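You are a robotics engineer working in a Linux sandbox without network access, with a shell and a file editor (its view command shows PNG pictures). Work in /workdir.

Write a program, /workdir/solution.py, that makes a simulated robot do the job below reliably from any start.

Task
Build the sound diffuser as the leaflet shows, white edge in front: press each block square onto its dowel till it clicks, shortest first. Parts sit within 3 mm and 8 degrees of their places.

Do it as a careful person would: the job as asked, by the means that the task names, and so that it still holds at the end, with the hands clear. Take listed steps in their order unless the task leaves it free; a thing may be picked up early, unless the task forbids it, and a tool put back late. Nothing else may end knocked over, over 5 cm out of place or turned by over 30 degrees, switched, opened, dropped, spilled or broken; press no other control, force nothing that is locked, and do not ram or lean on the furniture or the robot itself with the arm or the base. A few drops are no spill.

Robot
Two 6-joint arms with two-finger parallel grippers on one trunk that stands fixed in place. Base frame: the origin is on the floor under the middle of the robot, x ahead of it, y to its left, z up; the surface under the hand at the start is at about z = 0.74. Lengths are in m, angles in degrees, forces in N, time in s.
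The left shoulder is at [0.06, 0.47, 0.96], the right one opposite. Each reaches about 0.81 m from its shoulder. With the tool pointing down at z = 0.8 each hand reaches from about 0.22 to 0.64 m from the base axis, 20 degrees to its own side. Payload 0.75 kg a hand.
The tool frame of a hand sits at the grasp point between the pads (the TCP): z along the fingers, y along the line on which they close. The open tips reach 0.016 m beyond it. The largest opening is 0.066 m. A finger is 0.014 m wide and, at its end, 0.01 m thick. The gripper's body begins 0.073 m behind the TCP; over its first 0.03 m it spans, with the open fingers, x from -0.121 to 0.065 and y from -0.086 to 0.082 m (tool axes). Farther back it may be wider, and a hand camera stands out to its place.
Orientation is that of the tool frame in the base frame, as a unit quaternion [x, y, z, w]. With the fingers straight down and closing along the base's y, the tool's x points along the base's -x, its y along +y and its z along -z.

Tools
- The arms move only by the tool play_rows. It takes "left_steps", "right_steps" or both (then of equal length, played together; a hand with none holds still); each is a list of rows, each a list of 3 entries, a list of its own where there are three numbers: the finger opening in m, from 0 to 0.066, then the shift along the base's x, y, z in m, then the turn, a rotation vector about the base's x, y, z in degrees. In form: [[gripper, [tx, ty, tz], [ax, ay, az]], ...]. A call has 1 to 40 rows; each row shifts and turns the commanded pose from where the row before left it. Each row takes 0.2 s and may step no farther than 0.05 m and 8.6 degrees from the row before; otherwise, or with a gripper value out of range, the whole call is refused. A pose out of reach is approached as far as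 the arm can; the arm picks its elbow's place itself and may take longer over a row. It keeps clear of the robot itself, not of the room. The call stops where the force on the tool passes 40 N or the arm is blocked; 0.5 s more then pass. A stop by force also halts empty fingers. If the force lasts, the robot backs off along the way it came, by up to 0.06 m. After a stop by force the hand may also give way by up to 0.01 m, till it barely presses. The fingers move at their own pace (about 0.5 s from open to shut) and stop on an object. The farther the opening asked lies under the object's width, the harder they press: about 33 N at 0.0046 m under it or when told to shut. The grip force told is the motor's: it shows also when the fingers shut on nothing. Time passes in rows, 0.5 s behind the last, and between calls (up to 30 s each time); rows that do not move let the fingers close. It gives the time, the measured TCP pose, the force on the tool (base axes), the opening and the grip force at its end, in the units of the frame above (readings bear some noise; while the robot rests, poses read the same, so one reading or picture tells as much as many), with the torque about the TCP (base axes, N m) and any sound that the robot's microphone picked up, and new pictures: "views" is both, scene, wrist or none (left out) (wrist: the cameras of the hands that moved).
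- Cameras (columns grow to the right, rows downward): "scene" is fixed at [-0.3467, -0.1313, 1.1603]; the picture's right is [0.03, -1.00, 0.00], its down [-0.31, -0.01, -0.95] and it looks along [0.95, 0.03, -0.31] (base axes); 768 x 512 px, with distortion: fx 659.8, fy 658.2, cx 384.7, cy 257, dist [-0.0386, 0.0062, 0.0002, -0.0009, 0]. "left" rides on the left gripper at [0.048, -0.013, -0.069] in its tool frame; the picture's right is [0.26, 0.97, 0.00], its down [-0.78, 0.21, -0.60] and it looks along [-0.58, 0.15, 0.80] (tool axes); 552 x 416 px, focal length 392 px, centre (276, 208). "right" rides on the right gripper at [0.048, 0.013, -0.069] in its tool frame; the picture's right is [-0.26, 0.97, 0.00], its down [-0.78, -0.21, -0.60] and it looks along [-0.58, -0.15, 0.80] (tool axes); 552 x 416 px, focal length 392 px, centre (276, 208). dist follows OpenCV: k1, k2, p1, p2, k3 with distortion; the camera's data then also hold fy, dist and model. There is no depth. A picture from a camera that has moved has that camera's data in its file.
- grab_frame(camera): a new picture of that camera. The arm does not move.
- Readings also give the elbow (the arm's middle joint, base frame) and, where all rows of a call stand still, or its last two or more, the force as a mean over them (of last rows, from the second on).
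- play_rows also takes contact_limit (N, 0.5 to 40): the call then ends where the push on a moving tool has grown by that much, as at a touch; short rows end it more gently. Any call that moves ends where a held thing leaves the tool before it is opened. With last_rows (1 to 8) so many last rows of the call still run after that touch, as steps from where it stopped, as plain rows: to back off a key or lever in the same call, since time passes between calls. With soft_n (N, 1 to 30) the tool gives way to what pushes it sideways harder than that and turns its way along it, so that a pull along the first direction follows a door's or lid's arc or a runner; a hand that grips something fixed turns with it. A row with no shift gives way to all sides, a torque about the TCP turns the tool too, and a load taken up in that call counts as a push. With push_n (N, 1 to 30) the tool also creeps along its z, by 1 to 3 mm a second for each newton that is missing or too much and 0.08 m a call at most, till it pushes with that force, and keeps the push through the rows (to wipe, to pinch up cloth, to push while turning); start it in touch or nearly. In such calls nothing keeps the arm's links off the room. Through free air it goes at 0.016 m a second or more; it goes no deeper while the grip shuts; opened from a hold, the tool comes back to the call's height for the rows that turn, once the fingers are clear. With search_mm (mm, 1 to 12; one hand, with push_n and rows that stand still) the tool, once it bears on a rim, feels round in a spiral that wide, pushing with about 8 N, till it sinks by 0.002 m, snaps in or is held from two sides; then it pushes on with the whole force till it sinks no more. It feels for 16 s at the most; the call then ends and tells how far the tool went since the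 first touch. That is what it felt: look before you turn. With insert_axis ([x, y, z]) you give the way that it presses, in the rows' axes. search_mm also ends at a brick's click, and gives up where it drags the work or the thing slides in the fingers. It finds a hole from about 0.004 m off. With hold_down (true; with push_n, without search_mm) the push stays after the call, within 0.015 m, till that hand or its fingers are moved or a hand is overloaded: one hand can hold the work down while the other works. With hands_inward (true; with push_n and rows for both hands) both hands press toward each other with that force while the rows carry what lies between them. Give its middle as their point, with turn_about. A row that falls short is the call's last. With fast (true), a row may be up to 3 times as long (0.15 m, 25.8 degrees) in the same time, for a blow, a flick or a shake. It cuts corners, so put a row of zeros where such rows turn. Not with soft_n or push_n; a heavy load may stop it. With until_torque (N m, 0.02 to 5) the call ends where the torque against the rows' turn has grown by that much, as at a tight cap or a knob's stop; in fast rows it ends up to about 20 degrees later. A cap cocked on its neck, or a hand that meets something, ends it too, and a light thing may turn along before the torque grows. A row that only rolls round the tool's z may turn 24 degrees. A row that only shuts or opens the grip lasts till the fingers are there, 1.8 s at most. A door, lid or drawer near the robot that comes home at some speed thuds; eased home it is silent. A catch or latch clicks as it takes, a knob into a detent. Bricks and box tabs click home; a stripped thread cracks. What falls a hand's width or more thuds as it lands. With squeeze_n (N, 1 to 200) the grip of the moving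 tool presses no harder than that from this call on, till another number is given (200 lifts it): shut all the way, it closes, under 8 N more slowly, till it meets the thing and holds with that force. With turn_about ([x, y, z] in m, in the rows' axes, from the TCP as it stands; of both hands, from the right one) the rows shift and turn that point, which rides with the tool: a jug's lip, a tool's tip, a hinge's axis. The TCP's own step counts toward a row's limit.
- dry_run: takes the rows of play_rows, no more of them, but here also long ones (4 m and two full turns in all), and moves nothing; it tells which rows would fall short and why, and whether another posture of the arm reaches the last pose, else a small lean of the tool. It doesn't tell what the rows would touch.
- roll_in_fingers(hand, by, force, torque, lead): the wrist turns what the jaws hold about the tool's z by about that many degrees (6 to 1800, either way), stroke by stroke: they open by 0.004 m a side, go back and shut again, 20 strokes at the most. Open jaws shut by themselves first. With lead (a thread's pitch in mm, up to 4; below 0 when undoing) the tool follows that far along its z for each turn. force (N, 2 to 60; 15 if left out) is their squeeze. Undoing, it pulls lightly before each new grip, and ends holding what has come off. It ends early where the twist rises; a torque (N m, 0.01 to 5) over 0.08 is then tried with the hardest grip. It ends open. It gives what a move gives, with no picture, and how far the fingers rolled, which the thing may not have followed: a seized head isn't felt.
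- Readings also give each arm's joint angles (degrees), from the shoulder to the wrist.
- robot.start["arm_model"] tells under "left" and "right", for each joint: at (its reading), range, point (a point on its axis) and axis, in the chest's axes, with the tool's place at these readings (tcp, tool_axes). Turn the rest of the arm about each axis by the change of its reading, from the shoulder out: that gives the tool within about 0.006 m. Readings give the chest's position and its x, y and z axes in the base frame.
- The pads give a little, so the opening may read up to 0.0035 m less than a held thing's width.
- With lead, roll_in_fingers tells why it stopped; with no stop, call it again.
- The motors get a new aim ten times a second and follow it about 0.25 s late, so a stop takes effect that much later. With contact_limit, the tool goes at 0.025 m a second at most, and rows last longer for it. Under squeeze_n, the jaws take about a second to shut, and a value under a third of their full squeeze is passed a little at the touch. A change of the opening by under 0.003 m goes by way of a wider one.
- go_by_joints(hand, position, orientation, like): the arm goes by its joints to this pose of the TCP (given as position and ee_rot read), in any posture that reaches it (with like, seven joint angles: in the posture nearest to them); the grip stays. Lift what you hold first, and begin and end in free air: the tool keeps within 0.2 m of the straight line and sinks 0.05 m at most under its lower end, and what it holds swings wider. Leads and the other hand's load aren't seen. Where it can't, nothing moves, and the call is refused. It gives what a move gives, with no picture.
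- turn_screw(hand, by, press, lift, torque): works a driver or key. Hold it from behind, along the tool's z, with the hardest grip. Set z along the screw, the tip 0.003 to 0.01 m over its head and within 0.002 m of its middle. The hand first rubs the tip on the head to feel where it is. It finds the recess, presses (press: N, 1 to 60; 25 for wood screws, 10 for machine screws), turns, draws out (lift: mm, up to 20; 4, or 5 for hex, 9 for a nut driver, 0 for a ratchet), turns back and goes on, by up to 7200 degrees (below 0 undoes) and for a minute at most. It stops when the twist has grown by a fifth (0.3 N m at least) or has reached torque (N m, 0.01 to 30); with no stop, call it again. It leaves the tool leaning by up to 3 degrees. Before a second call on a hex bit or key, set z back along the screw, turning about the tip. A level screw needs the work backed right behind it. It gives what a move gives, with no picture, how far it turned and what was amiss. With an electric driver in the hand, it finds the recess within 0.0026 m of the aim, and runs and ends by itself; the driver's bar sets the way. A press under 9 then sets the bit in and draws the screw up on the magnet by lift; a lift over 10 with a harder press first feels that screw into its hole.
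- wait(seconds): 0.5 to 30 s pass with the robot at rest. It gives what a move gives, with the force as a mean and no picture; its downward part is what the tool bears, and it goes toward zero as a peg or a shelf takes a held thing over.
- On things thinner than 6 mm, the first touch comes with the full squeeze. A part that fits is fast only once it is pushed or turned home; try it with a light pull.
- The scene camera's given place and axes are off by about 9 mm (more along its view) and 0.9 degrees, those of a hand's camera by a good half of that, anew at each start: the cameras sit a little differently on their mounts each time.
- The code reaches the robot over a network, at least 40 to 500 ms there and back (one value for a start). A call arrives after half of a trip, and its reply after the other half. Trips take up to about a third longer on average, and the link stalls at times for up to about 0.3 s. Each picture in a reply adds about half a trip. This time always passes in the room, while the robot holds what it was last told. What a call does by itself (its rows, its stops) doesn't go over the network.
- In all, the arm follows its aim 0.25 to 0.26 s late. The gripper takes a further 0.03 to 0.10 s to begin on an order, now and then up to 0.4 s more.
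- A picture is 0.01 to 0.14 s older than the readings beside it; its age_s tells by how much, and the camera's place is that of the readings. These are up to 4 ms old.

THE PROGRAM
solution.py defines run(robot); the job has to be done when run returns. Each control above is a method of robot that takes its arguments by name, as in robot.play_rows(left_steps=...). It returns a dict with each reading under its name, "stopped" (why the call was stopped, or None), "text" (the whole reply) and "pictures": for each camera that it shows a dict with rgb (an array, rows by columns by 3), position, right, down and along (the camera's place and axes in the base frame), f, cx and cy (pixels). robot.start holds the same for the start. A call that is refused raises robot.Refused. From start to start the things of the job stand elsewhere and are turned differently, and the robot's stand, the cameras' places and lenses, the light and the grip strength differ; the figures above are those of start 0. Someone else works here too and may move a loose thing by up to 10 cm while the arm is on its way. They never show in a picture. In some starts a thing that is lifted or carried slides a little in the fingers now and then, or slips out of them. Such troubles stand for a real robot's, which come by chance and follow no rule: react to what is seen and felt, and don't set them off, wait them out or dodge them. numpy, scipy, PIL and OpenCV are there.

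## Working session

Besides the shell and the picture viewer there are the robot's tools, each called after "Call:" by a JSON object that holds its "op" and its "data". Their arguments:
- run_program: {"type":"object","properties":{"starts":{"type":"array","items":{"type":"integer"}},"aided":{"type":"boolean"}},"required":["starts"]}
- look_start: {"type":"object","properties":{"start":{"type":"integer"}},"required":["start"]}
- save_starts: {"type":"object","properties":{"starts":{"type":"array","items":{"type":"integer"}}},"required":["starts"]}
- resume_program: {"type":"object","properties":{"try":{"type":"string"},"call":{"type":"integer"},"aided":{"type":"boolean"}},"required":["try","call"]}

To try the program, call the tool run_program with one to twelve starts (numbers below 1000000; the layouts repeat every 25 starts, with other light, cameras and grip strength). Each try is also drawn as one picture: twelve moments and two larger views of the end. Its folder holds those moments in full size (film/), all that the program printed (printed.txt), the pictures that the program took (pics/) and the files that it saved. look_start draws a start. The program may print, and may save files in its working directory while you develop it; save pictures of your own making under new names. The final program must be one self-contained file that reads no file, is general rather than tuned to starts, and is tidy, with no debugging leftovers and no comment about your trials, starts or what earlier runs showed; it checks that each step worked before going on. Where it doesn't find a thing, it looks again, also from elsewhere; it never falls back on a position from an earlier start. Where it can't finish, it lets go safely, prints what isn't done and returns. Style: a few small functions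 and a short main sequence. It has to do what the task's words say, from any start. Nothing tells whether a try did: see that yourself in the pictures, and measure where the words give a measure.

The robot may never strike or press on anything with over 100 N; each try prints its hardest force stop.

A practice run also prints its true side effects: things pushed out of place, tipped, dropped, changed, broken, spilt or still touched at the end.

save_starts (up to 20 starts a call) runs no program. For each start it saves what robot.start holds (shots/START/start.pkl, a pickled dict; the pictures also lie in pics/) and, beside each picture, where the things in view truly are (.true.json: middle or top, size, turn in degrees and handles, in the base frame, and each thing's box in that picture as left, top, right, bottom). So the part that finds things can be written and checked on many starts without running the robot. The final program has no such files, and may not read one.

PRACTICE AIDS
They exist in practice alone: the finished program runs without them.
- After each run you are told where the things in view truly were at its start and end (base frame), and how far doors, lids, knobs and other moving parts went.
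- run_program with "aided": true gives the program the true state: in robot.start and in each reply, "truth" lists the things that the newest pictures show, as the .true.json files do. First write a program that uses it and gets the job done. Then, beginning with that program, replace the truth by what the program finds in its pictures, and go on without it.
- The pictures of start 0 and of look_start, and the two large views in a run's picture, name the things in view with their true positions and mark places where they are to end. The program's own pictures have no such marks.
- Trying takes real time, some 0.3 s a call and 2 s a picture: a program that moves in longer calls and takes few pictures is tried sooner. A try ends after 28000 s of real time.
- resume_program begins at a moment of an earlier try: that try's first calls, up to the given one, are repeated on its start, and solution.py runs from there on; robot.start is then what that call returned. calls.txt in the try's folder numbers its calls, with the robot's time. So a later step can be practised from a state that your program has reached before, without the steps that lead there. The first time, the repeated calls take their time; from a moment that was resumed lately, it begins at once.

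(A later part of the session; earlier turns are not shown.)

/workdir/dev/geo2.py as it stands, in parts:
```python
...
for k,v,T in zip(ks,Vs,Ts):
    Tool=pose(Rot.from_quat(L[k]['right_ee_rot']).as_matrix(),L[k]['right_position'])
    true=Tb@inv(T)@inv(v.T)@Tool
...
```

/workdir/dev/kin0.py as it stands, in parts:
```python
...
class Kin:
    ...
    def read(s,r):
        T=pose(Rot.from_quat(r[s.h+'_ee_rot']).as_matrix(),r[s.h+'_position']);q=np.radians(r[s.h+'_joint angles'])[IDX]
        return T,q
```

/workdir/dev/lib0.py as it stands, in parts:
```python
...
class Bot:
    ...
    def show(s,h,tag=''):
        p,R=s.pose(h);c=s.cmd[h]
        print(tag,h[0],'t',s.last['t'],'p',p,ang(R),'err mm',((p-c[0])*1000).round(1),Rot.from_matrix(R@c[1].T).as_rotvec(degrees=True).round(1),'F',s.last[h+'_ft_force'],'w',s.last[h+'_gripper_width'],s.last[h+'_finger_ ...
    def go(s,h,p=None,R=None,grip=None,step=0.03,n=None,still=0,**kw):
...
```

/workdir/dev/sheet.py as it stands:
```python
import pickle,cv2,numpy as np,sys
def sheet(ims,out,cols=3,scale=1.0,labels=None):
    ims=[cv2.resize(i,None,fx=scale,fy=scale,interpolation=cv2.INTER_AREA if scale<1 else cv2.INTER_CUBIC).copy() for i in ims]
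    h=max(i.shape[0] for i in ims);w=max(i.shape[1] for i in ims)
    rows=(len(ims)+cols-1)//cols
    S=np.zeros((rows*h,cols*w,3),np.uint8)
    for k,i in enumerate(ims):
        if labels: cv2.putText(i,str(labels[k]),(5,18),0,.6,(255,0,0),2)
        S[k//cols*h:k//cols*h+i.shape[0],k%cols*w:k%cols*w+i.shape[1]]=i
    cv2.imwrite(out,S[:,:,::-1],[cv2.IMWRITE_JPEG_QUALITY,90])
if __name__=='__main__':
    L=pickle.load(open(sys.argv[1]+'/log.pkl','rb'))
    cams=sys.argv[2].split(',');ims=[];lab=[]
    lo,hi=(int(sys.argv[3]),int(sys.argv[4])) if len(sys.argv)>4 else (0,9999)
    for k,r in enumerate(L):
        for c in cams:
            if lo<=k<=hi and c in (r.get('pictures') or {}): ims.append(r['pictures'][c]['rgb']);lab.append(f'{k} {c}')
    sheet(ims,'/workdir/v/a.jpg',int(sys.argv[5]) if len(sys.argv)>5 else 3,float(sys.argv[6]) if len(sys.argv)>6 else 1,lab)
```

```bash
cd /workdir; cat > dev/core1.py <<'E'
import cv2
import numpy as np
from scipy.optimize import least_squares
from scipy.spatial.transform import Rotation

inv, norm, rad = np.linalg.inv, np.linalg.norm, np.radians
PLAN = ("tosO".lower(), "stlt", "l.ol", "osts")
HEIGHT = {"s": 0.025, "o": 0.05, "t": 0.075, "l": 0.1}
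SIDE, PITCH, PLATE, DOWEL = 0.038, 0.04, 0.028, 0.014


def frame(place=(0, 0, 0), turn=np.eye(3)):
    pose = np.eye(4)
    pose[:3, :3], pose[:3, 3] = turn, place
    return pose


def twist(x):
    return frame(x[:3], Rotation.from_rotvec(x[3:]).as_matrix())


def untwist(pose):
    return np.r_[pose[:3, 3], Rotation.from_matrix(pose[:3, :3]).as_rotvec()]


def level(x, y, z, yaw=0.0):
    return twist([x, y, z, 0, 0, yaw])


def heading(pose):
    return np.arctan2(pose[1, 0], pose[0, 0])


def apply(pose, points):
    return np.asarray(points) @ pose[:3, :3].T + pose[:3, 3]


class Solid:
    """A convex body made of a stack of rings; a smooth one shows only its silhouette."""

    def __init__(self, rings, smooth=False):
        n = len(rings[0])
        self.corners, self.smooth = np.vstack(rings), smooth
        faces = [list(range(n))[::-1], [len(self.corners) - n + i for i in range(n)]]
        faces += [[k + i, k + (i + 1) % n, k + n + (i + 1) % n, k + n + i]
                  for k in range(0, len(self.corners) - n, n) for i in range(n)]
        a, b, c = (self.corners[[face[i] for face in faces]] for i in range(3))
        self.normals = np.cross(b - a, c - b)
        self.normals /= norm(self.normals, axis=1)[:, None]
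        self.offsets = (self.normals * a).sum(1)
        owner = {(face[i - 1], face[i]): k for k, face in enumerate(faces) for i in range(len(face))}
        self.edges = np.array([(i, j, k, owner[j, i]) for (i, j), k in owner.items() if i < j])

    def outline(self, eye):
        """The ends of the edges that show from the eye."""
        facing = (self.normals @ eye > self.offsets)[self.edges[:, 2:]].sum(1)
        return self.corners[self.edges[facing == 1 if self.smooth else facing > 0, :2]]

    def hides(self, eye, points):
        """Which of the points lie behind this body."""
        rate = (points - eye) @ self.normals.T
        reach = (self.offsets - 2e-4 - self.normals @ eye) / np.where(rate == 0, 1e-12, rate)
        return np.where(rate < 0, reach, 0).max(1) < np.where(rate >= 0, reach, 1).min(1).clip(max=1)


def box(x, y, z):
    return Solid([[(x[0], y[0], h), (x[1], y[0], h), (x[1], y[1], h), (x[0], y[1], h)] for h in z])


def dowel(x, y):
    around = np.linspace(0, 2 * np.pi, 16, endpoint=False)
    profile = ((0.004, PLATE), (0.004, PLATE + DOWEL - 0.002), (0.0026, PLATE + DOWEL))
    return Solid([np.c_[x + r * np.cos(around), y + r * np.sin(around), np.full(16, z)] for r, z in profile], True)


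def seat(cell):
    return level((cell[1] - 1.5) * PITCH, (1.5 - cell[0]) * PITCH, PLATE)


CELLS = [(r, c) for r in range(4) for c in range(4) if PLAN[r][c] != "."]
BLOCK = {kind: box((-SIDE / 2, SIDE / 2), (-SIDE / 2, SIDE / 2), (0, h)) for kind, h in HEIGHT.items()}
PLATE_PARTS = [box((-0.089, 0.089), (-0.089, 0.089), (0, PLATE)), box((-0.09, 0.09), (-0.091, -0.0838), (0.0265, 0.0283))]
DOWEL_PART = dowel(0, 0)


def base_parts(built):
    parts = [(solid, np.eye(4)) for solid in PLATE_PARTS]
    for cell in CELLS:
        if cell in built:
            parts.append((BLOCK[PLAN[cell[0]][cell[1]]], seat(cell) @ built[cell]))
        else:
            parts.append((DOWEL_PART, seat(cell) @ level(0, 0, -PLATE)))
    return parts


class View:
    """A pinhole picture with the camera's pose, and a mask of where the fingers don't cover it."""

    def __init__(self, picture, pose=None):
        self.f, self.centre = picture["f"], np.array([picture["cx"], picture["cy"]]) - 0.5
        self.rgb = np.ascontiguousarray(picture["rgb"])
        if "dist" in picture:
            lens = [np.array([[self.f, 0, self.centre[0]], [0, fy, self.centre[1]], [0, 0, 1]])
                    for fy in (picture["fy"], self.f)]
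            self.rgb = cv2.undistort(self.rgb, lens[0], np.array(picture["dist"], float), None, lens[1])
        axes = Rotation.from_matrix(np.array([picture[k] for k in ("right", "down", "along")]).T).as_matrix()
        self.pose = frame(picture["position"], axes) if pose is None else pose
        self.image = cv2.GaussianBlur(16 * np.sqrt(np.float32(self.rgb) + 8), (0, 0), 0.7)
        self.sharp = cv2.GaussianBlur(np.float32(self.rgb), (0, 0), 0.7)
        self.clear = np.zeros(self.rgb.shape[:2], np.uint8)
        self.clear[3:-3, 3:-3] = 1

    def pixels(self, points):
        seen = (points - self.pose[:3, 3]) @ self.pose[:3, :3]
        return seen[..., :2] / np.maximum(seen[..., 2:], 1e-3) * self.f + self.centre

    def shows(self, pixels):
        u, v = (np.clip(pixels[..., i] + 0.5, 0, self.clear.shape[1 - i] - 1).astype(int) for i in (0, 1))
        return self.clear[v, u] > 0

    def across(self, points, directions):
        """The pixels of points on edges, and the edges' unit normals in the picture."""
        at = self.pixels(points)
        along = self.pixels(points + 1e-4 * directions) - at
        return at, along[..., ::-1] * (-1, 1) / (norm(along, axis=-1, keepdims=True) + 1e-12)

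    def edge_points(self, parts, pose, others=(), spacing=5):
        """Points on the visible edges of a thing and their directions, in the thing's own frame."""
        eye = apply(inv(pose), self.pose[:3, 3])
        ends = [apply(at, solid.outline(apply(inv(at), eye))) for solid, at in parts]
        owner = np.repeat(np.arange(len(parts)), [len(e) for e in ends])
        ends = np.vstack(ends)
        span = norm(np.diff(self.pixels(apply(pose, ends)), axis=1)[:, 0], axis=1)
        marks = np.r_[0, np.cumsum(np.minimum(span, 1500))]
        share = np.interp(np.arange(spacing / 2, marks[-1], spacing), marks, np.arange(len(marks)))
        index = np.minimum(share.astype(int), len(ends) - 1)
        directions = (ends[:, 1] - ends[:, 0])[index]
        points = ends[index, 0] + directions * (share - index)[:, None]
        keep = self.shows(self.pixels(apply(pose, points)))
        for k, (solid, at) in enumerate(list(parts) + [(solid, inv(pose) @ at) for solid, at in others]):
            test = keep & (owner[index] != k)
            keep[test] = ~solid.hides(apply(inv(at), eye), apply(inv(at), points[test]))
        return points[keep], directions[keep] / norm(directions[keep], axis=1)[:, None]

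    def edge_offsets(self, at, normals, radius):
        """For each pixel: how far along its normal the colour edges lie, and how distinct they are."""
        steps = np.arange(-radius - 1.5, radius + 1.6, 0.5)
        profile = []
        for side in (-1.2, 0, 1.2):
            grid = np.float32((at + side * normals[:, ::-1] * (1, -1))[:, None] + steps[:, None] * normals[:, None])
            profile.append(cv2.remap(self.sharp, grid, None, cv2.INTER_LINEAR, borderMode=cv2.BORDER_REPLICATE))
        mean = np.mean(profile, 0)
        slope = norm(mean[:, 2:] - mean[:, :-2], axis=2)
        sideways = norm((profile[2] - profile[0])[:, 2:-2], axis=2) / 2.4
        a, b, c = slope[:, :-2], slope[:, 1:-1], slope[:, 2:]
        offsets = steps[2:-2] + 0.25 * np.clip((a - c) / np.minimum(a - 2 * b + c, -1e-6), -1, 1)
        contrast = b / (2.0 + 0.02 * mean[:, 2:-2].mean(2))
        return offsets, ((b > a) & (b >= c) & (sideways < 0.6 * b)) * contrast ** 2 / (4 + contrast ** 2)


def fit(view, parts, guess, spread, others=(), radii=(10, 6, 4, 2, 2)):
    """Fits a thing's edges to the picture. Gives its pose, the share of edges found, and their information."""
    pose, prior = guess, np.diag(1 / np.square(spread))
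    quality, info = 0.0, np.zeros((6, 6))
    for radius in radii:
        points, directions = view.edge_points(parts, pose, others, 3 if radius < 4 else 5)
        if len(points) < 12:
            return guess, 0.0, np.zeros((6, 6))
        start, normals = view.across(apply(pose, points), directions @ pose[:3, :3].T)
        offsets, strength = view.edge_offsets(start, normals, radius)

        def shift(trial):
            return ((view.pixels(apply(trial, points)) - start) * normals).sum(1)

        slopes = np.array([shift(pose @ twist(1e-5 * axis)) for axis in np.eye(6)]).T / 1e-5
        for width in radius * np.array([0.6, 0.5, 0.4, 0.3, 0.25]):
            gaps = offsets - shift(pose)[:, None]
            belief = strength * np.exp(-0.5 * (gaps / width) ** 2)
            belief /= belief.sum(1, keepdims=True) + 0.15
            scale = 1 / (6 * max(width, 0.5) ** 2)
            info = scale * (slopes.T * belief.sum(1)) @ slopes
            pull = scale * slopes.T @ (belief * gaps).sum(1) - prior @ untwist(inv(guess) @ pose)
            pose = pose @ twist(np.linalg.solve(info + prior, pull))
        quality = np.minimum(1, 2 * strength * (abs(offsets - shift(pose)[:, None]) < 1)).max(1).mean()
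    return pose, quality, info


def edge_maps(view, blur):
    """For each of eight edge directions, how near a pixel is to such an edge."""
    gx, gy = (cv2.Sobel(view.image, cv2.CV_32F, 1 - i, i, scale=0.125) for i in (0, 1))
    xx, yy, xy = (gx * gx).sum(2), (gy * gy).sum(2), (gx * gy).sum(2)
    angle, strength = 0.5 * np.arctan2(2 * xy, xx - yy), (xx + yy) / (xx + yy + 25)
    disc = cv2.getStructuringElement(cv2.MORPH_ELLIPSE, (2 * blur + 1,) * 2)
    maps = [cv2.blur(cv2.dilate(strength * np.cos(angle - k * np.pi / 8) ** 16, disc), (blur | 1,) * 2) for k in range(8)]
    maps = np.array(maps) - 0.5 * np.mean(maps, 0)
    return np.where(view.clear > 0, maps, 0.08).astype(np.float32)


def sweep(view, points, directions, places, yaws, count, blur=4):
    """The level poses, over a grid of places and turns, at which these edges best match the picture."""
    maps, scores = edge_maps(view, blur), []
    for yaw in yaws:
        turn = level(0, 0, 0, yaw)
        at, normals = view.across(np.float32(places[:, None] + apply(turn, points)), apply(turn, directions))
        bins = np.rint(np.arctan2(normals[..., 1], normals[..., 0]) * 8 / np.pi).astype(int) % 8
        u, v = (np.clip(at[..., i] + 0.5, 0, maps.shape[2 - i] - 1).astype(int) for i in (0, 1))
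        scores.append(maps[bins, v, u].mean(1))
    best, turns = np.max(scores, 0), np.argmax(scores, 0)
    found = []
    for _ in range(count):
        k = best.argmax()
        found.append(level(*places[k], yaws[turns[k]]))
        best[norm(places - places[k], axis=1) < 0.012] = -1
    return found


def grid_around(centre, reach, step):
    marks = np.arange(-reach, reach + 1e-6, step)
    places = np.array([(x, y, 0) for x in marks for y in marks if np.hypot(x, y) <= reach])
    return places + centre


def find_base(view, built, near, reach, swing, others=()):
    parts = base_parts(built)
    points, directions = view.edge_points(parts, near, (), 5)
    some = np.linspace(0, len(points) - 1, 150).astype(int)
    yaws = heading(near) + rad(np.arange(-swing, swing + 1, 3))
    guesses = sweep(view, points[some], directions[some], grid_around(near[:3, 3], reach, 0.005), yaws, 6)
    return max((fit(view, parts, guess, [0.01] * 3 + [0.05] * 3, others) for guess in guesses), key=lambda f: f[1])
E
cat > dev/util.py <<'E'
import pickle,json,sys,time,os
sys.path.insert(0,'/workdir/dev')
import numpy as np,cv2
from sheet import sheet
np.set_printoptions(precision=2,suppress=True,linewidth=200)
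def things(s):
    th={}
    for c in ['scene','left','right']:
        for t in json.load(open(f'/workdir/shots/{s}/pics/000_{c}.true.json'))['things']:
            th[tuple(t['centre'])]=t
    return list(th.values())
def overlay(view,items,scale=1,colors=[(255,0,255),(0,255,0),(255,255,0)]):
    im=cv2.resize(view.rgb,None,fx=scale,fy=scale,interpolation=cv2.INTER_CUBIC)
    for k,it in enumerate(items):
        parts,pose=it[:2];others=it[2] if len(it)>2 else ()
        P,_=view.edge_points(parts,pose,others,3);P=P@pose[:3,:3].T+pose[:3,3]
        for u in view.pixels(P): im[int((u[1]+.5)*scale),int((u[0]+.5)*scale)]=colors[k%len(colors)]
    return im
E
cat > dev/t1.py <<'E'
from util import *
from core1 import *
out={}
for s in [10,2,13]:
    L=pickle.load(open(f'/workdir/runs/005_start{s}/log.pkl','rb'))
    b=[t for t in things(s) if 'base' in t['name']][0];Tb=level(*b['centre'][:2],0.74,rad(b['yaw']))@level(0,.001,0)
    for k,r in enumerate(L):
        for h,p in (r.get('pictures') or {}).items():
            if h=='scene':continue
            v=View(p);t=time.time()
            if len(v.edge_points(base_parts({}),Tb)[0])<60: continue
            T,q,info=find_base(v,{},Tb,0.05,12)
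            out[s,k,h]=(inv(v.pose)@T,q,info,Tb)
            e=untwist(inv(Tb)@T)
            print(s,k,h,'q %.2f'%q,e[:3]*1000,np.degrees(e[3:]),'%.1fs'%(time.time()-t)) if s==13 or q<.6 else 0
pickle.dump(out,open('/workdir/dev/t1.pkl','wb'))
E
cd dev; python3 t1.py
```

```text
10 0 left q 0.22 [-22.33 -14.77  -5.06] [-0.4  -0.22  4.56] 0.4s
10 58 left q 0.50 [-5.59 -7.75 -1.29] [ 4.07 -0.04 -3.06] 0.4s
10 59 left q 0.41 [-9.24 -4.99  0.67] [ 4.16 -0.49 -2.84] 0.5s
2 0 left q 0.29 [-14.05  48.51 -15.91] [-6.53 -3.19  2.18] 0.5s
2 2 right q 0.56 [ 3.78  6.53 -0.67] [ 1.65  1.09 -2.94] 0.7s
2 3 right q 0.58 [ 2.93  6.18 -0.82] [ 1.43  1.15 -2.92] 0.8s
2 43 left q 0.45 [ 14.15 -19.23   9.  ] [-2.42 -3.5   0.32] 0.6s
2 44 left q 0.46 [ 12.51 -18.96   8.39] [-2.36 -2.98  0.09] 0.6s
2 53 left q 0.55 [ 12.98 -25.74  13.24] [-3.74 -2.54 -0.37] 0.5s
2 54 left q 0.50 [ 18.59 -24.53   7.83] [-3.59 -3.84 -0.72] 0.5s
13 0 right q 0.89 [24.16 -8.97  1.02] [-0.34 -2.43 -1.9 ] 0.7s
13 2 right q 0.52 [ 14.39   4.99 -17.25] [ 4.49 -1.47 -1.25] 0.7s
13 3 right q 0.64 [13.37  1.69 -7.93] [-1.21 -1.76 -1.43] 0.8s
13 6 right q 0.58 [ 8.81  0.74 -5.7 ] [ 0.25 -1.01 -0.74] 0.7s
13 7 right q 0.78 [15.84 -2.98 -3.59] [-1.   -1.5  -1.38] 0.6s
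13 8 right q 0.67 [16.3  -2.28 -3.06] [-0.74 -1.62 -1.36] 0.7s
13 11 right q 0.90 [ 9.91 -3.97 -2.74] [-1.44 -0.78 -0.82] 0.5s
13 12 right q 0.60 [18.68 -2.02 -7.11] [-1.18 -2.56 -1.22] 0.7s
13 13 right q 0.40 [17.4  -1.05 -1.62] [ 2.12 -0.72 -0.81] 0.7s
13 16 right q 0.67 [17.95 -3.58 -4.25] [-0.85 -1.83 -0.95] 0.7s
13 17 right q 0.79 [10.23  0.22 -8.49] [-1.48 -0.78 -1.15] 0.5s
13 18 right q 0.84 [10.24 -0.11 -8.69] [-1.45 -0.75 -1.17] 0.5s
13 21 right q 0.96 [ 8.37 -0.79 -4.37] [-0.98 -0.67 -0.87] 0.5s
13 22 right q 0.59 [14.63 -2.23 -8.07] [-1.59 -1.35 -1.13] 0.7s
13 23 right q 0.61 [15.1  -2.28 -7.93] [-1.59 -1.29 -1.12] 0.7s
13 26 right q 0.93 [11.04 -2.03 -4.95] [-1.16 -0.91 -1.05] 0.6s
13 27 right q 0.45 [15.66  0.87 -7.58] [ 1.49 -3.69 -1.01] 0.5s
13 28 right q 0.50 [15.59  3.6  -8.55] [ 1.47 -2.83 -1.5 ] 0.5s
13 31 right q 0.42 [16.88 -0.1  -4.04] [ 2.08 -0.64 -0.21] 0.5s
13 32 right q 0.69 [21.97 -1.48 -7.83] [-1.3  -2.34 -1.19] 0.6s
13 33 right q 0.68 [21.74 -1.85 -8.11] [-1.36 -2.31 -1.16] 0.6s
13 36 right q 0.63 [12.43 -2.02 -6.56] [-1.22 -1.08 -0.73] 0.6s
13 37 right q 0.57 [14.66  0.54 -7.66] [ 1.43 -3.26 -0.81] 0.7s
13 38 right q 0.58 [14.52  3.32 -9.01] [ 1.76 -2.01 -1.33] 0.6s
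13 41 right q 0.72 [15.44 -3.   -6.13] [-0.98 -2.4  -1.6 ] 0.7s
13 43 left q 0.72 [ -5.65 -17.88  11.06] [-0.77 -2.36 -0.21] 0.5s
13 44 left q 0.54 [  9.25 -22.78   1.45] [ 0.32 -2.48  1.41] 0.5s
13 47 left q 0.71 [ -4.08 -18.52   7.42] [-0.69 -1.33 -1.1 ] 0.5s
13 48 left q 0.91 [ -3.24 -16.4    7.41] [-0.54 -0.66 -1.27] 0.5s
13 49 left q 0.91 [ -2.86 -16.2    7.8 ] [-0.55 -0.71 -1.3 ] 0.6s
13 52 left q 0.86 [ -3.96 -17.39   5.84] [-0.64 -0.59 -1.24] 0.4s
13 53 left q 0.76 [ -8.89 -20.79  12.43] [-1.09 -0.98 -0.77] 0.4s
13 54 left q 0.75 [ -9.93 -20.48  12.43] [-0.99 -0.76 -0.83] 0.4s
13 57 left q 0.82 [ -4.42 -19.86   7.94] [-0.47 -0.77 -1.14] 0.5s
13 58 left q 0.80 [-10.37  -9.43   7.72] [-0.22 -0.87 -1.13] 0.5s
13 59 left q 0.83 [-10.45  -9.69   6.75] [-0.17 -0.88 -1.21] 0.5s
13 62 left q 0.69 [ -4.79 -13.02   5.31] [-0.91 -0.64 -1.25] 0.6s
```

```bash
cd /workdir/dev; cat > t2.py <<'E'
from util import *
from core1 import *
out=pickle.load(open('t1.pkl','rb'));L=pickle.load(open(f'/workdir/runs/005_start13/log.pkl','rb'))
ims=[]
for k,h in[(2,'right'),(13,'right'),(22,'right'),(27,'right'),(32,'right'),(53,'left')]:
    v=View(L[k]['pictures'][h]);ims.append(overlay(v,[(base_parts({}),v.pose@out[13,k,h][0])]))
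sheet(ims,'../v/a.jpg',3)
E
python3 t2.py
```

```text
(no output)
```

View /workdir/v/a.jpg

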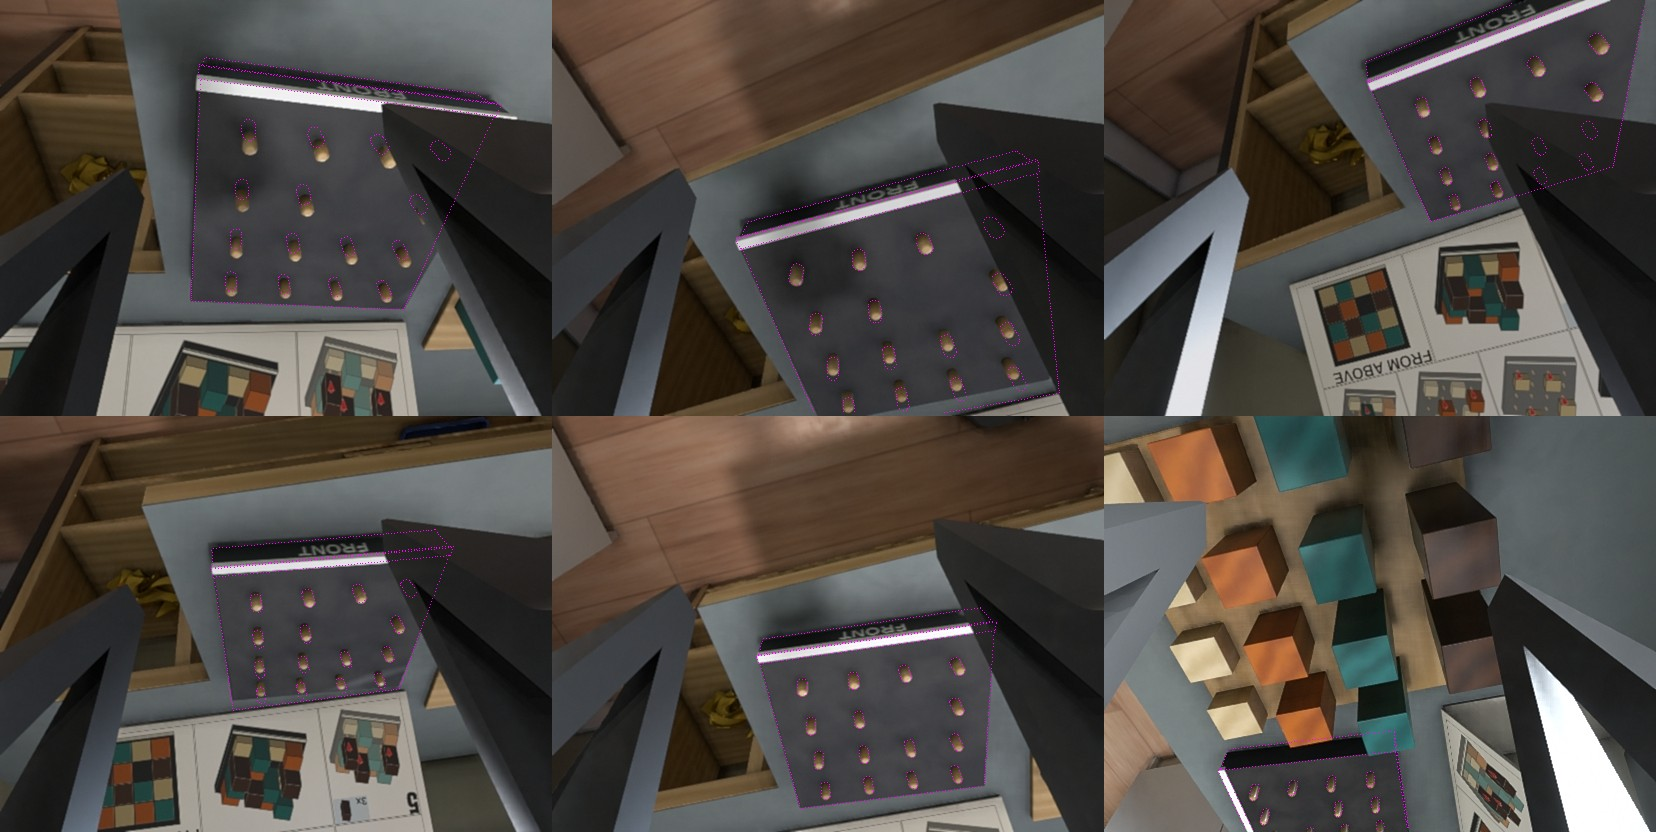

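```bash
cd /workdir/dev; cat > t3.py <<'E'
from util import *
ims=[]
for s,h in[(3,'right'),(26,'left')]:
    im=pickle.load(open(f'/workdir/shots/{s}/start.pkl','rb'))['pictures'][h]['rgb']
    im=np.uint8(255*(im/255.)**.55);im=cv2.resize(im,None,fx=1.7,fy=1.7,interpolation=cv2.INTER_CUBIC)
    for x in range(0,552,50): cv2.putText(im,str(x),(int(x*1.7),12),0,.4,(255,0,0));cv2.line(im,(int(x*1.7),0),(int(x*1.7),20),(255,0,0))
    for y in range(0,416,50): cv2.putText(im,str(y),(0,int(y*1.7)),0,.4,(255,0,0));cv2.line(im,(0,int(y*1.7)),(20,int(y*1.7)),(255,0,0))
    ims.append(im)
sheet(ims,'../v/a.jpg',2)
from core1 import *
for h in['left','right']:
    X=[]
    for s in range(40):
        d=pickle.load(open(f'/workdir/shots/{s}/start.pkl','rb'))
        T=frame(d[h+'_position'],Rotation.from_quat(d[h+'_ee_rot']).as_matrix());X.append(untwist(inv(T)@View(d['pictures'][h]).pose))
    np.set_printoptions(precision=5);print(h,np.mean(X,0),np.std(X,0),d['pictures'][h]['f'])
E
python3 t3.py
```

```text
left [ 0.04779 -0.0126  -0.0684  -0.5437  -0.41837  1.26401] [0.00027 0.00025 0.00018 0.00118 0.00104 0.00116] 391.5
right [ 0.04775  0.01274 -0.06917 -0.44825 -0.58214  1.76039] [0.00026 0.00023 0.00014 0.0014  0.00142 0.00093] 391.5
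```

View /workdir/v/a.jpg

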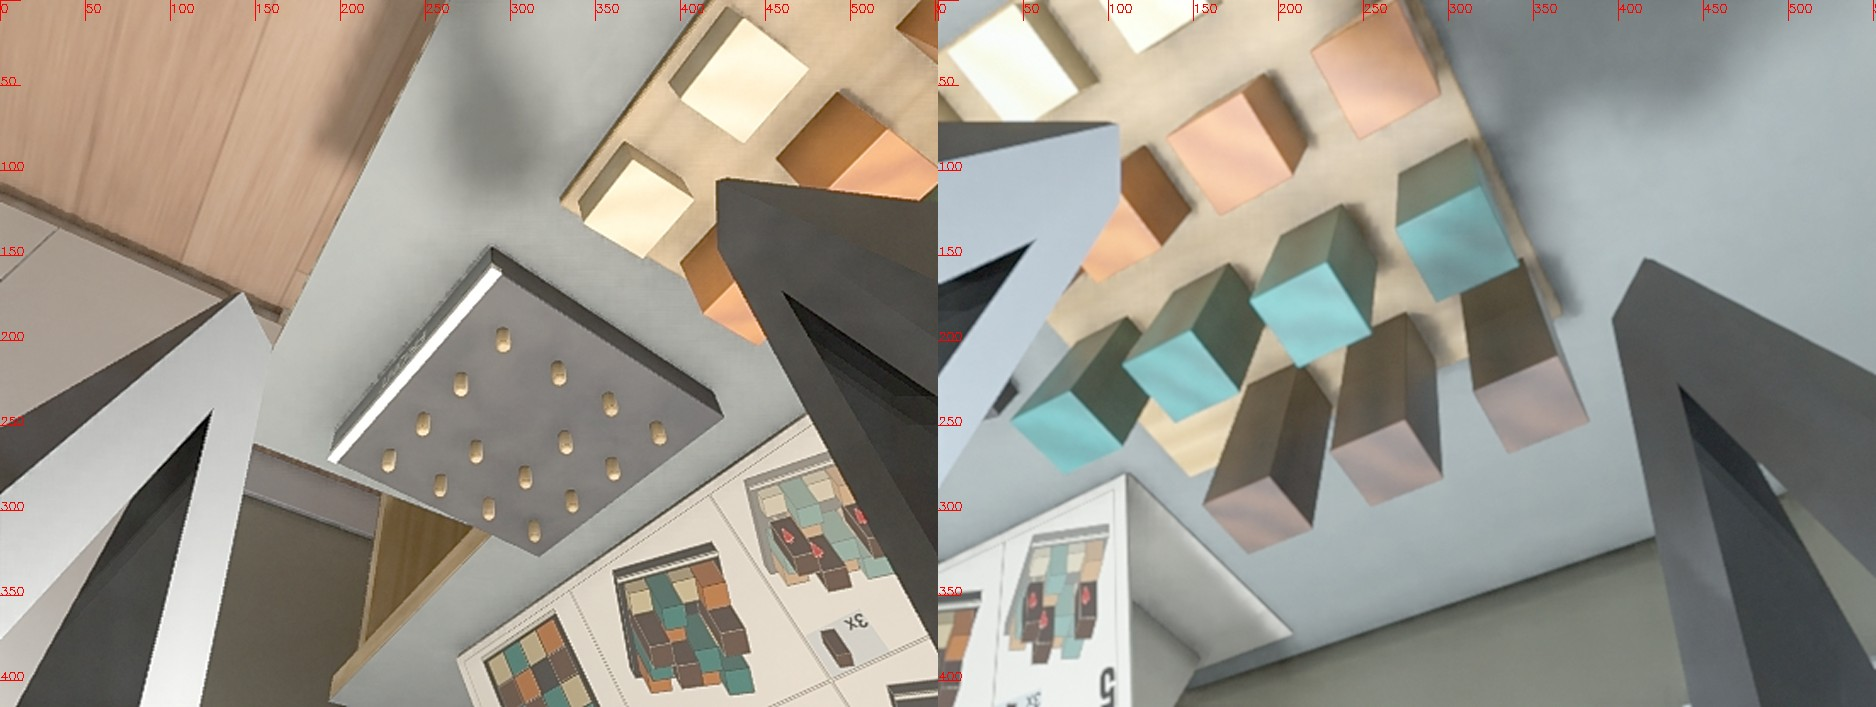

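```bash
cd /workdir/dev; python3 - <<'E'
import re
s=open('core1.py').read()
s=s.replace('''    """A convex body made of a stack of rings; a smooth one shows only its silhouette."""

    def __init__(self, rings, smooth=False):
        n = len(rings[0])
        self.corners, self.smooth = np.vstack(rings), smooth
''','''    """A convex stack of rings. One with a tint shows only its silhouette, and has more of that tint than what is behind it."""

    def __init__(self, rings, tint=(0, 0, 0)):
        n = len(rings[0])
        self.corners, self.tint = np.vstack(rings), tint
''')
s=s.replace('''        facing = (self.normals @ eye > self.offsets)[self.edges[:, 2:]].sum(1)
        return self.corners[self.edges[facing == 1 if self.smooth else facing > 0, :2]]
''','''        left, right = (self.normals @ eye > self.offsets)[self.edges[:, 2:]].T
        creases = left & right & (not any(self.tint))
        return self.corners[np.vstack([self.edges[left & ~right | creases, :2], self.edges[right & ~left, 1::-1]])]
''')
s=s.replace('''def box(x, y, z):
    return Solid([[(x[0], y[0], h), (x[1], y[0], h), (x[1], y[1], h), (x[0], y[1], h)] for h in z])''','''class Wires:
    """Bare edges, for a thing that is always seen from the same side."""
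    tint = (0, 0, 0)

    def __init__(self, ends):
        self.ends = np.array(ends)

    def outline(self, eye):
        return self.ends

    def hides(self, eye, points):
        return np.zeros(len(points), bool)


def box(x, y, z, tint=(0, 0, 0)):
    return Solid([[(x[0], y[0], h), (x[1], y[0], h), (x[1], y[1], h), (x[0], y[1], h)] for h in z], tint)''')
s=s.replace("for r, z in profile], True)","for r, z in profile], (1, 0, -1))").replace("(0.0265, 0.0283))]","(0.0265, 0.0283), (1, 1, 1))]")
s=s.replace('''        return points[keep], directions[keep] / norm(directions[keep], axis=1)[:, None]
''','''        tints = np.array([solid.tint for solid, _ in parts])[owner[index]]
        return points[keep], directions[keep] / norm(directions[keep], axis=1)[:, None], tints[keep]
''')
s=s.replace("def edge_offsets(self, at, normals, radius):","def edge_offsets(self, at, normals, tints, radius):")
s=s.replace('''        slope = norm(mean[:, 2:] - mean[:, :-2], axis=2)
''','''        change = mean[:, 2:] - mean[:, :-2]
        slope = norm(change, axis=2)
        expected = (change[:, 1:-1] * tints[:, None]).sum(2) <= 0
''')
s=s.replace("((b > a) & (b >= c) & (sideways < 0.6 * b))","((b > a) & (b >= c) & (sideways < 0.6 * b) & expected)")
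s=s.replace("points, directions = view.edge_points(parts, pose, others, 3","points, directions, tints = view.edge_points(parts, pose, others, 3").replace("view.edge_offsets(start, normals, radius)","view.edge_offsets(start, normals, tints, radius)").replace("points, directions = view.edge_points(parts, near","points, directions, _ = view.edge_points(parts, near")
open('core1.py','w').write(s)
E
sed -i 's/P,_=view.edge_points/P,_,_=view.edge_points/' util.py
cat > t4.py <<'E'
from util import *
from core1 import *
MOUNT={'left':twist([0.04779,-0.0126,-0.0684,-0.5437,-0.41837,1.26401]),'right':twist([0.04775,0.01274,-0.06917,-0.44825,-0.58214,1.76039])}
def bp(h,uv,y):
    d=MOUNT[h][:3,:3]@[(uv[0]-275.5)/391.5,(uv[1]-207.5)/391.5,1];o=MOUNT[h][:3,3];return (o+d*(y-o[1])/d[1])*1000
for n,uv in dict(A=(143,172),B=(160,205),A2=(0,318),B2=(118,416),H=(125,241),H1=(0,392),H2=(82,416),A3=(0,245)).items(): print(n,bp('right',uv,-.033))
for n,uv in dict(A=(422,105),B=(422,146),A2=(552,178),B2=(552,370),H=(460,171),H1=(552,232),H2=(552,325),A3=(552,119)).items(): print(n,bp('right',uv,.033))
for n,uv in dict(A=(416,152),B=(397,187),A2=(552,237),B2=(443,416),H=(435,226),H1=(552,318),H2=(480,416)).items(): print(n,bp('left',uv,.033))
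for n,uv in dict(A=(106,73),B=(107,118),A2=(0,91),B2=(0,280),H=(57,141),H1=(0,165),H2=(0,222),A3=(0,72)).items(): print(n,bp('left',uv,-.033))
E
python3 t4.py; python3 t1.py | awk '{print $1,$2,$3,$5}' | tr '\n' ';'
```

```text
A [  6.18 -33.    15.8 ]
B [ -4.18 -33.    15.31]
A2 [ 16.21 -33.   -36.6 ]
B2 [-14.45 -33.   -35.12]
H [  1.84 -33.    -5.74]
H1 [ 10.32 -33.   -43.51]
H2 [ -5.53 -33.   -39.2 ]
A3 [ 22.54 -33.   -29.17]
A [11.54 33.    4.73]
B [ 1.47 33.    6.11]
A2 [ 21.75  33.   -37.69]
B2 [ -1.54  33.   -43.85]
H [  8.38  33.   -15.15]
H1 [ 16.12  33.   -39.18]
H2 [  4.83  33.   -42.17]
A3 [ 27.27  33.   -36.23]
A [11.48 33.   17.56]
B [ 0.7  33.   17.61]
A2 [ 23.46  33.   -27.81]
B2 [-11.59  33.   -35.69]
H [ 6.08 33.   -4.94]
H1 [ 16.42  33.   -36.04]
H2 [ -3.08  33.   -39.59]
A [ 22.24 -33.    -7.28]
B [ 14.27 -33.    -6.65]
A2 [ 29.55 -33.   -34.43]
B2 [ 10.24 -33.   -39.54]
H [ 19.34 -33.   -24.66]
H1 [ 22.82 -33.   -36.21]
H2 [ 16.95 -33.   -37.77]
A3 [ 31.14 -33.   -34.01]
10 0 left 0.23;10 58 left 0.48;10 59 left 0.42;2 0 left 0.23;2 53 left 0.52;2 54 left 0.57;13 0 right 0.88;13 2 right 0.68;13 3 right 0.70;13 6 right 0.81;13 7 right 0.79;13 8 right 0.77;13 11 right 0.90;13 12 right 0.61;13 13 right 0.60;13 16 right 0.72;13 17 right 0.79;13 18 right 0.85;13 21 right 0.95;13 22 right 0.54;13 23 right 0.60;13 26 right 0.93;13 27 right 0.46;13 28 right 0.51;13 31 right 0.39;13 32 right 0.76;13 33 right 0.69;13 36 right 0.64;13 37 right 0.57;13 38 right 0.71;13 41 right 0.69;13 43 left 0.69;13 44 left 0.73;13 47 left 0.69;13 48 left 0.88;13 49 left 0.91;13 52 left 0.87;13 53 left 0.74;13 54 left 0.74;13 57 left 0.81;13 58 left 0.79;13 59 left 0.83;13 62 left 0.66;
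```

```bash
cd /workdir/dev; cat > t5.py <<'E'
from util import *
from core1 import *
MOUNT={'left':twist([0.04779,-0.0126,-0.0684,-0.5437,-0.41837,1.26401]),'right':twist([0.04775,0.01274,-0.06917,-0.44825,-0.58214,1.76039])}
names='y0 zt a a2 zh h1 x3 y3 yb'.split();g0=np.array([0,16,5.3,17,-6,8,17,15,0.])
def wires(g,w):
    y0,zt,a,a2,zh,h1,x3,y3,yb=g/1000;E=[];zb=-.04
    for s in(-1,1):
        y=s*(w/2+y0);y2=y+s*yb;A=(a,y,zt);B=(-a,y,zt);H=(0,y+s*yb*(zt-zh)/(zt-zb),zh)
        E+=[(A,B),(A,(a2,y2,zb)),(B,(-a2,y2,zb)),(H,(h1,y2,zb)),(H,(-h1,y2,zb)),(A,(x3,y+s*y3,zb))]
    return np.array(E)
def find(v,W):
    parts=[(Wires(W),np.eye(4))];P,D,_=v.edge_points(parts,np.eye(4),(),8)
    m=np.arange(-.011,.0111,.001);G=np.array(np.meshgrid(m,m,m)).reshape(3,-1).T
    T=sweep(v,P,D,G,[0.],1,3)[0]
    return fit(v,parts,T,[.003]*3+[.006]*3,radii=(6,4,2,2))
V=[];Ts=[];g=g0.copy()
for s in range(40):
    d=pickle.load(open(f'/workdir/shots/{s}/start.pkl','rb'))
    for h in MOUNT: V.append((s,h,View(d['pictures'][h],MOUNT[h]),d[h+'_gripper_width']))
for it in range(3):
    data=[];Ts=[]
    for s,h,v,w in V:
        W=wires(g,.066);T,q,_=find(v,W);Ts.append((T,q))
        idx=np.repeat(np.arange(12),30);t=np.tile((np.arange(30)+.5)/30,12);D=W[idx,1]-W[idx,0];P=W[idx,0]+D*t[:,None]
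        U,N=v.across(apply(T,P),D@T[:3,:3].T);off,st=v.edge_offsets(U,N,np.zeros((len(U),3)),4 if it<2 else 2)
        j=(st*np.exp(-.5*(off/3)**2)).argmax(1);i=np.arange(len(U));ok=v.shows(U)&(st[i,j]>.4)
        data.append((idx[ok],t[ok],(U+N*off[i,j][:,None])[ok],N[ok]))
    def res(x):
        W=wires(x[:9],.066);X=x[9:].reshape(-1,6);r=[(x[:9]-g0)/5]
        for (s,h,v,w),(idx,t,U,N),xx in zip(V,data,X):
            T=MOUNT[h]@twist(xx/1000)@inv(MOUNT[h])
            r+=[((v.pixels(apply(T,W[idx,0]+(W[idx,1]-W[idx,0])*t[:,None]))-U)*N).sum(1)*.5,xx/[3,3,3,6,6,6]*.3]
        return np.concatenate(r)
    x0=np.r_[g,np.concatenate([untwist(inv(MOUNT[h])@T@MOUNT[h])*1000 for (s,h,v,w),(T,q) in zip(V,Ts)])]
    from scipy.sparse import lil_matrix
    S=lil_matrix((len(res(x0)),len(x0)));S[:,:9]=1;k=9
    for i,d in enumerate(data): S[k:k+len(d[0])+6,9+6*i:15+6*i]=1;k+=len(d[0])+6
    o=least_squares(res,x0,jac_sparsity=S,loss='soft_l1',f_scale=.3,max_nfev=25,x_scale='jac');g=o.x[:9]
    X=o.x[9:].reshape(-1,6);print(dict(zip(names,g.round(2).tolist())),np.median(abs(o.fun))*2,'mean',X[::2].mean(0),X[1::2].mean(0),'std',X.std(0),'q',np.sort([q for T,q in Ts])[[0,1,2,3,10,40]])
o=np.argsort([q for T,q in Ts])[[0,1,2,3,20,60]]
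sheet([overlay(V[i][2],[([(Wires(wires(g,.066)),np.eye(4))],Ts[i][0])]) for i in o],'../v/a.jpg',3)
E
time python3 t5.py
```

```text
Still running in the background as job /tmp/bash_jobs.1000/6e9f83068567 (pid 1577).
```

View /workdir/v/a.jpg

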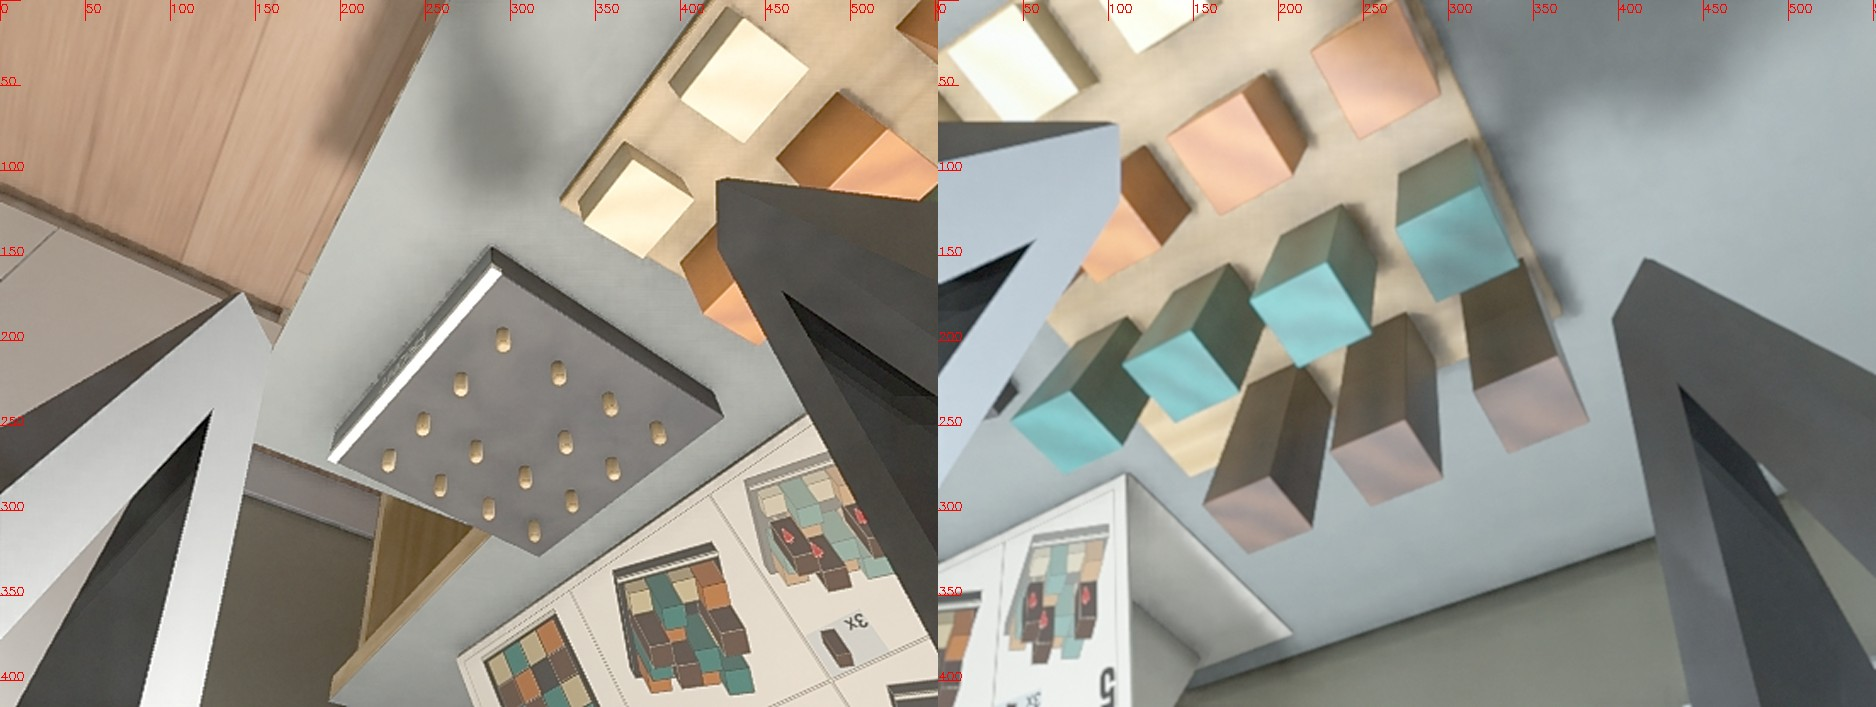

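```bash
cat /tmp/bash_jobs.1000/6e9f83068567/stdout; free -m; top -bn1 | head -12; kill -- -$(cat /tmp/bash_jobs.1000/6e9f83068567/pid)
```

```text
               total        used        free      shared  buff/cache   available
Mem:            3991        1247        2561          13         401        2744
Swap:              0           0           0
top - 09:48:58 up 37 min,  0 users,  load average: 1.40, 1.09, 0.66
Tasks: 76 total, 2 running, 74 sleep, 0 d-sleep, 0 stopped, 0 zombie
%Cpu(s):  4.9 us, 48.8 sy,  0.0 ni, 46.3 id,  0.0 wa,  0.0 hi,  0.0 si,  0.0 st 
MiB Mem :   3991.8 total,   2554.3 free,   1252.9 used,    402.6 buff/cache     
MiB Swap:      0.0 total,      0.0 free,      0.0 used.   2738.8 avail Mem 

  PID USER      PR  NI    VIRT    RES    SHR S  %CPU  %MEM     TIME+ COMMAND
 1580 agent     20   0 1437912 994312  57080 R 103.5  24.3   9:53.98 python3.13
  440 root      20   0   18024  12300   5544 S   9.9   0.3   0:18.18 python3.13
 1718 agent     20   0    8484   5576   3320 R   4.9   0.1   0:00.01 top
    1 root      10 -10   67808  12876   9636 S   0.0   0.3   0:11.90 process_a+
    2 root      20   0       0      0      0 S   0.0   0.0   0:00.02 kthreadd
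```

```bash
cd /workdir/dev; python3 - <<'E'
s=open('t5.py').read()
a=s.index("    def res(x):");b=s.index("o=np.argsort")
s=s[:a]+'''    X=np.array([untwist(inv(MOUNT[h])@T@MOUNT[h])*1000 for (s,h,v,w),(T,q) in zip(V,Ts)])
    for it2 in range(8):
        H=np.eye(9)/25;b=-(g-g0)/25;st=[];allr=[]
        for (s,h,v,w),(idx,t,U,N),xx in zip(V,data,X):
            def res(z):
                W=wires(z[:9],.066);T=MOUNT[h]@twist(z[9:]/1000)@inv(MOUNT[h])
                return ((v.pixels(apply(T,W[idx,0]+(W[idx,1]-W[idx,0])*t[:,None]))-U)*N).sum(1)
            z=np.r_[g,xx];r=res(z);J=np.array([res(z+.001*e)-r for e in np.eye(15)]).T/.001;wt=1/(1+(r/.6)**2);allr+=list(r)
            A=(J.T*wt)@J;c=-(J.T*wt)@r;P=1/np.array([3,3,3,6,6,6.])**2;A[9:,9:]+=np.diag(P);c[9:]-=P*xx
            Ai=inv(A[9:,9:]);H+=A[:9,:9]-A[:9,9:]@Ai@A[9:,:9];b+=c[:9]-A[:9,9:]@Ai@c[9:];st.append((Ai,A[9:,:9],c[9:]))
        dg=np.linalg.solve(H,b);g=g+dg;X=X+np.array([Ai@(c-B@dg) for Ai,B,c in st])
    print(dict(zip(names,g.round(2).tolist())),np.median(np.abs(allr)),'mean',X[::2].mean(0),X[1::2].mean(0),'std',X.std(0),'q',np.sort([q for T,q in Ts])[[0,1,2,3,10,40]],flush=True)
'''+s[b:]
open('t5.py','w').write(s)
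E
time timeout 550 python3 t5.py
```

```text
{'y0': 1.54, 'zt': 19.97, 'a': 5.49, 'a2': 19.25, 'zh': -0.84, 'h1': 9.86, 'x3': 19.91, 'y3': 20.83, 'yb': 2.42} 0.3068933800792533 mean [-1.78 -1.5  -0.71  4.59 16.45  6.9 ] [  0.48  -1.39  -0.41   6.45 -15.14  -7.32] std [ 3.53  2.96  5.88  5.89 16.96  8.88] q [0.26 0.34 0.37 0.41 0.47 0.65]
real	9m10.068s
user	2m9.192s
sys	6m24.770s
```

```bash
cd /workdir/dev; cat > t6.py <<'E'
import numpy as np,time,os
def T(f,n):
    a=os.times();t=time.time()
    for i in range(n):f()
    b=os.times();print('%.4f s  user %.2f sys %.2f'%((time.time()-t)/n,b[0]-a[0],b[1]-a[1]))
for n in[1e5,1e6,4e6,1e7]:
    T(lambda:np.ones(int(n))*2,5)
A=np.random.rand(500,150,3);R=np.eye(3)
T(lambda:A@R,20)
B=A.reshape(-1,3);T(lambda:B@R,20)
E
python3 t6.py; echo; OPENBLAS_NUM_THREADS=1 python3 t6.py; echo;  MALLOC_MMAP_THRESHOLD_=1000000000 MALLOC_TRIM_THRESHOLD_=1000000000 python3 t6.py; cat /sys/kernel/mm/transparent_hugepage/enabled
```

```text
0.0002 s  user 0.01 sys 0.00
0.0306 s  user 0.04 sys 0.15
0.1280 s  user 0.03 sys 0.60
0.3053 s  user 0.10 sys 1.43
0.0003 s  user 0.00 sys 0.00
0.0002 s  user 0.01 sys 0.00

0.0002 s  user 0.00 sys 0.00
0.0015 s  user 0.00 sys 0.00
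0.0053 s  user 0.02 sys 0.01
0.1270 s  user 0.07 sys 0.56
0.0002 s  user 0.00 sys 0.00
0.0002 s  user 0.00 sys 0.00

0.0002 s  user 0.00 sys 0.00
0.0013 s  user 0.01 sys 0.00
0.0048 s  user 0.04 sys 0.01
0.0894 s  user 0.13 sys 0.35
0.0003 s  user 0.00 sys 0.00
0.0002 s  user 0.01 sys 0.00
always [madvise] never
```

```bash
cd /workdir/dev; python3 - <<'E'
s=open('core1.py').read()
a=s.index("    maps, scores = edge_maps");b=s.index("    best, turns = ")
s=s[:a]+'''    maps = edge_maps(view, blur)

    def score(part, turn):
        at, normals = view.across(part[:, None] + apply(turn, points), apply(turn, directions))
        bins = np.rint(np.arctan2(normals[..., 1], normals[..., 0]) * 8 / np.pi).astype(int) % 8
        u, v = (np.clip(at[..., i] + 0.5, 0, maps.shape[2 - i] - 1).astype(int) for i in (0, 1))
        return maps[bins, v, u].mean(1)

    chunks = np.array_split(places, len(places) * len(points) // 10000 + 1)
    scores = [np.concatenate([score(part, level(0, 0, 0, yaw)) for part in chunks]) for yaw in yaws]
'''+s[b:]
s=s.replace('''    maps = np.array(maps) - 0.5 * np.mean(maps, 0)
    return np.where(view.clear > 0, maps, 0.08).astype(np.float32)''','''    clutter = sum(maps) / 16
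    return np.array([np.where(view.clear > 0, 100 * (m - clutter), 8).astype(np.int8) for m in maps])''').replace("best[norm(places - places[k], axis=1) < 0.012] = -1","best[norm(places - places[k], axis=1) < 0.012] = -100").replace("np.cos(angle - k * np.pi / 8) ** 16","np.cos(angle - np.float32(k * np.pi / 8)) ** 16")
open('core1.py','w').write(s)
E
sed -i 's/for s in range(40)/for s in range(0,40,2)/; s/for it in range(3)/for it in range(1)/; s/\[\[0,1,2,3,10,40\]\]/[[0,1,2,3,10,20]]/; s/\[\[0,1,2,3,20,60\]\]/[[0,1,10,20,30,39]]/' t5.py; time timeout 550 python3 t5.py
```

```text
{'y0': 1.54, 'zt': 20.82, 'a': 5.48, 'a2': 19.44, 'zh': 0.03, 'h1': 10.06, 'x3': 19.97, 'y3': 21.47, 'yb': 2.46} 0.2953398528597191 mean [-2.02 -1.52 -0.9   5.31 16.29  5.53] [  1.87  -1.51  -0.13   5.32 -17.05  -7.22] std [ 3.48  3.1   5.46  4.63 17.87  8.35] q [0.41 0.44 0.48 0.48 0.56 0.65]
real	0m34.380s
user	0m28.376s
sys	0m5.869s
```

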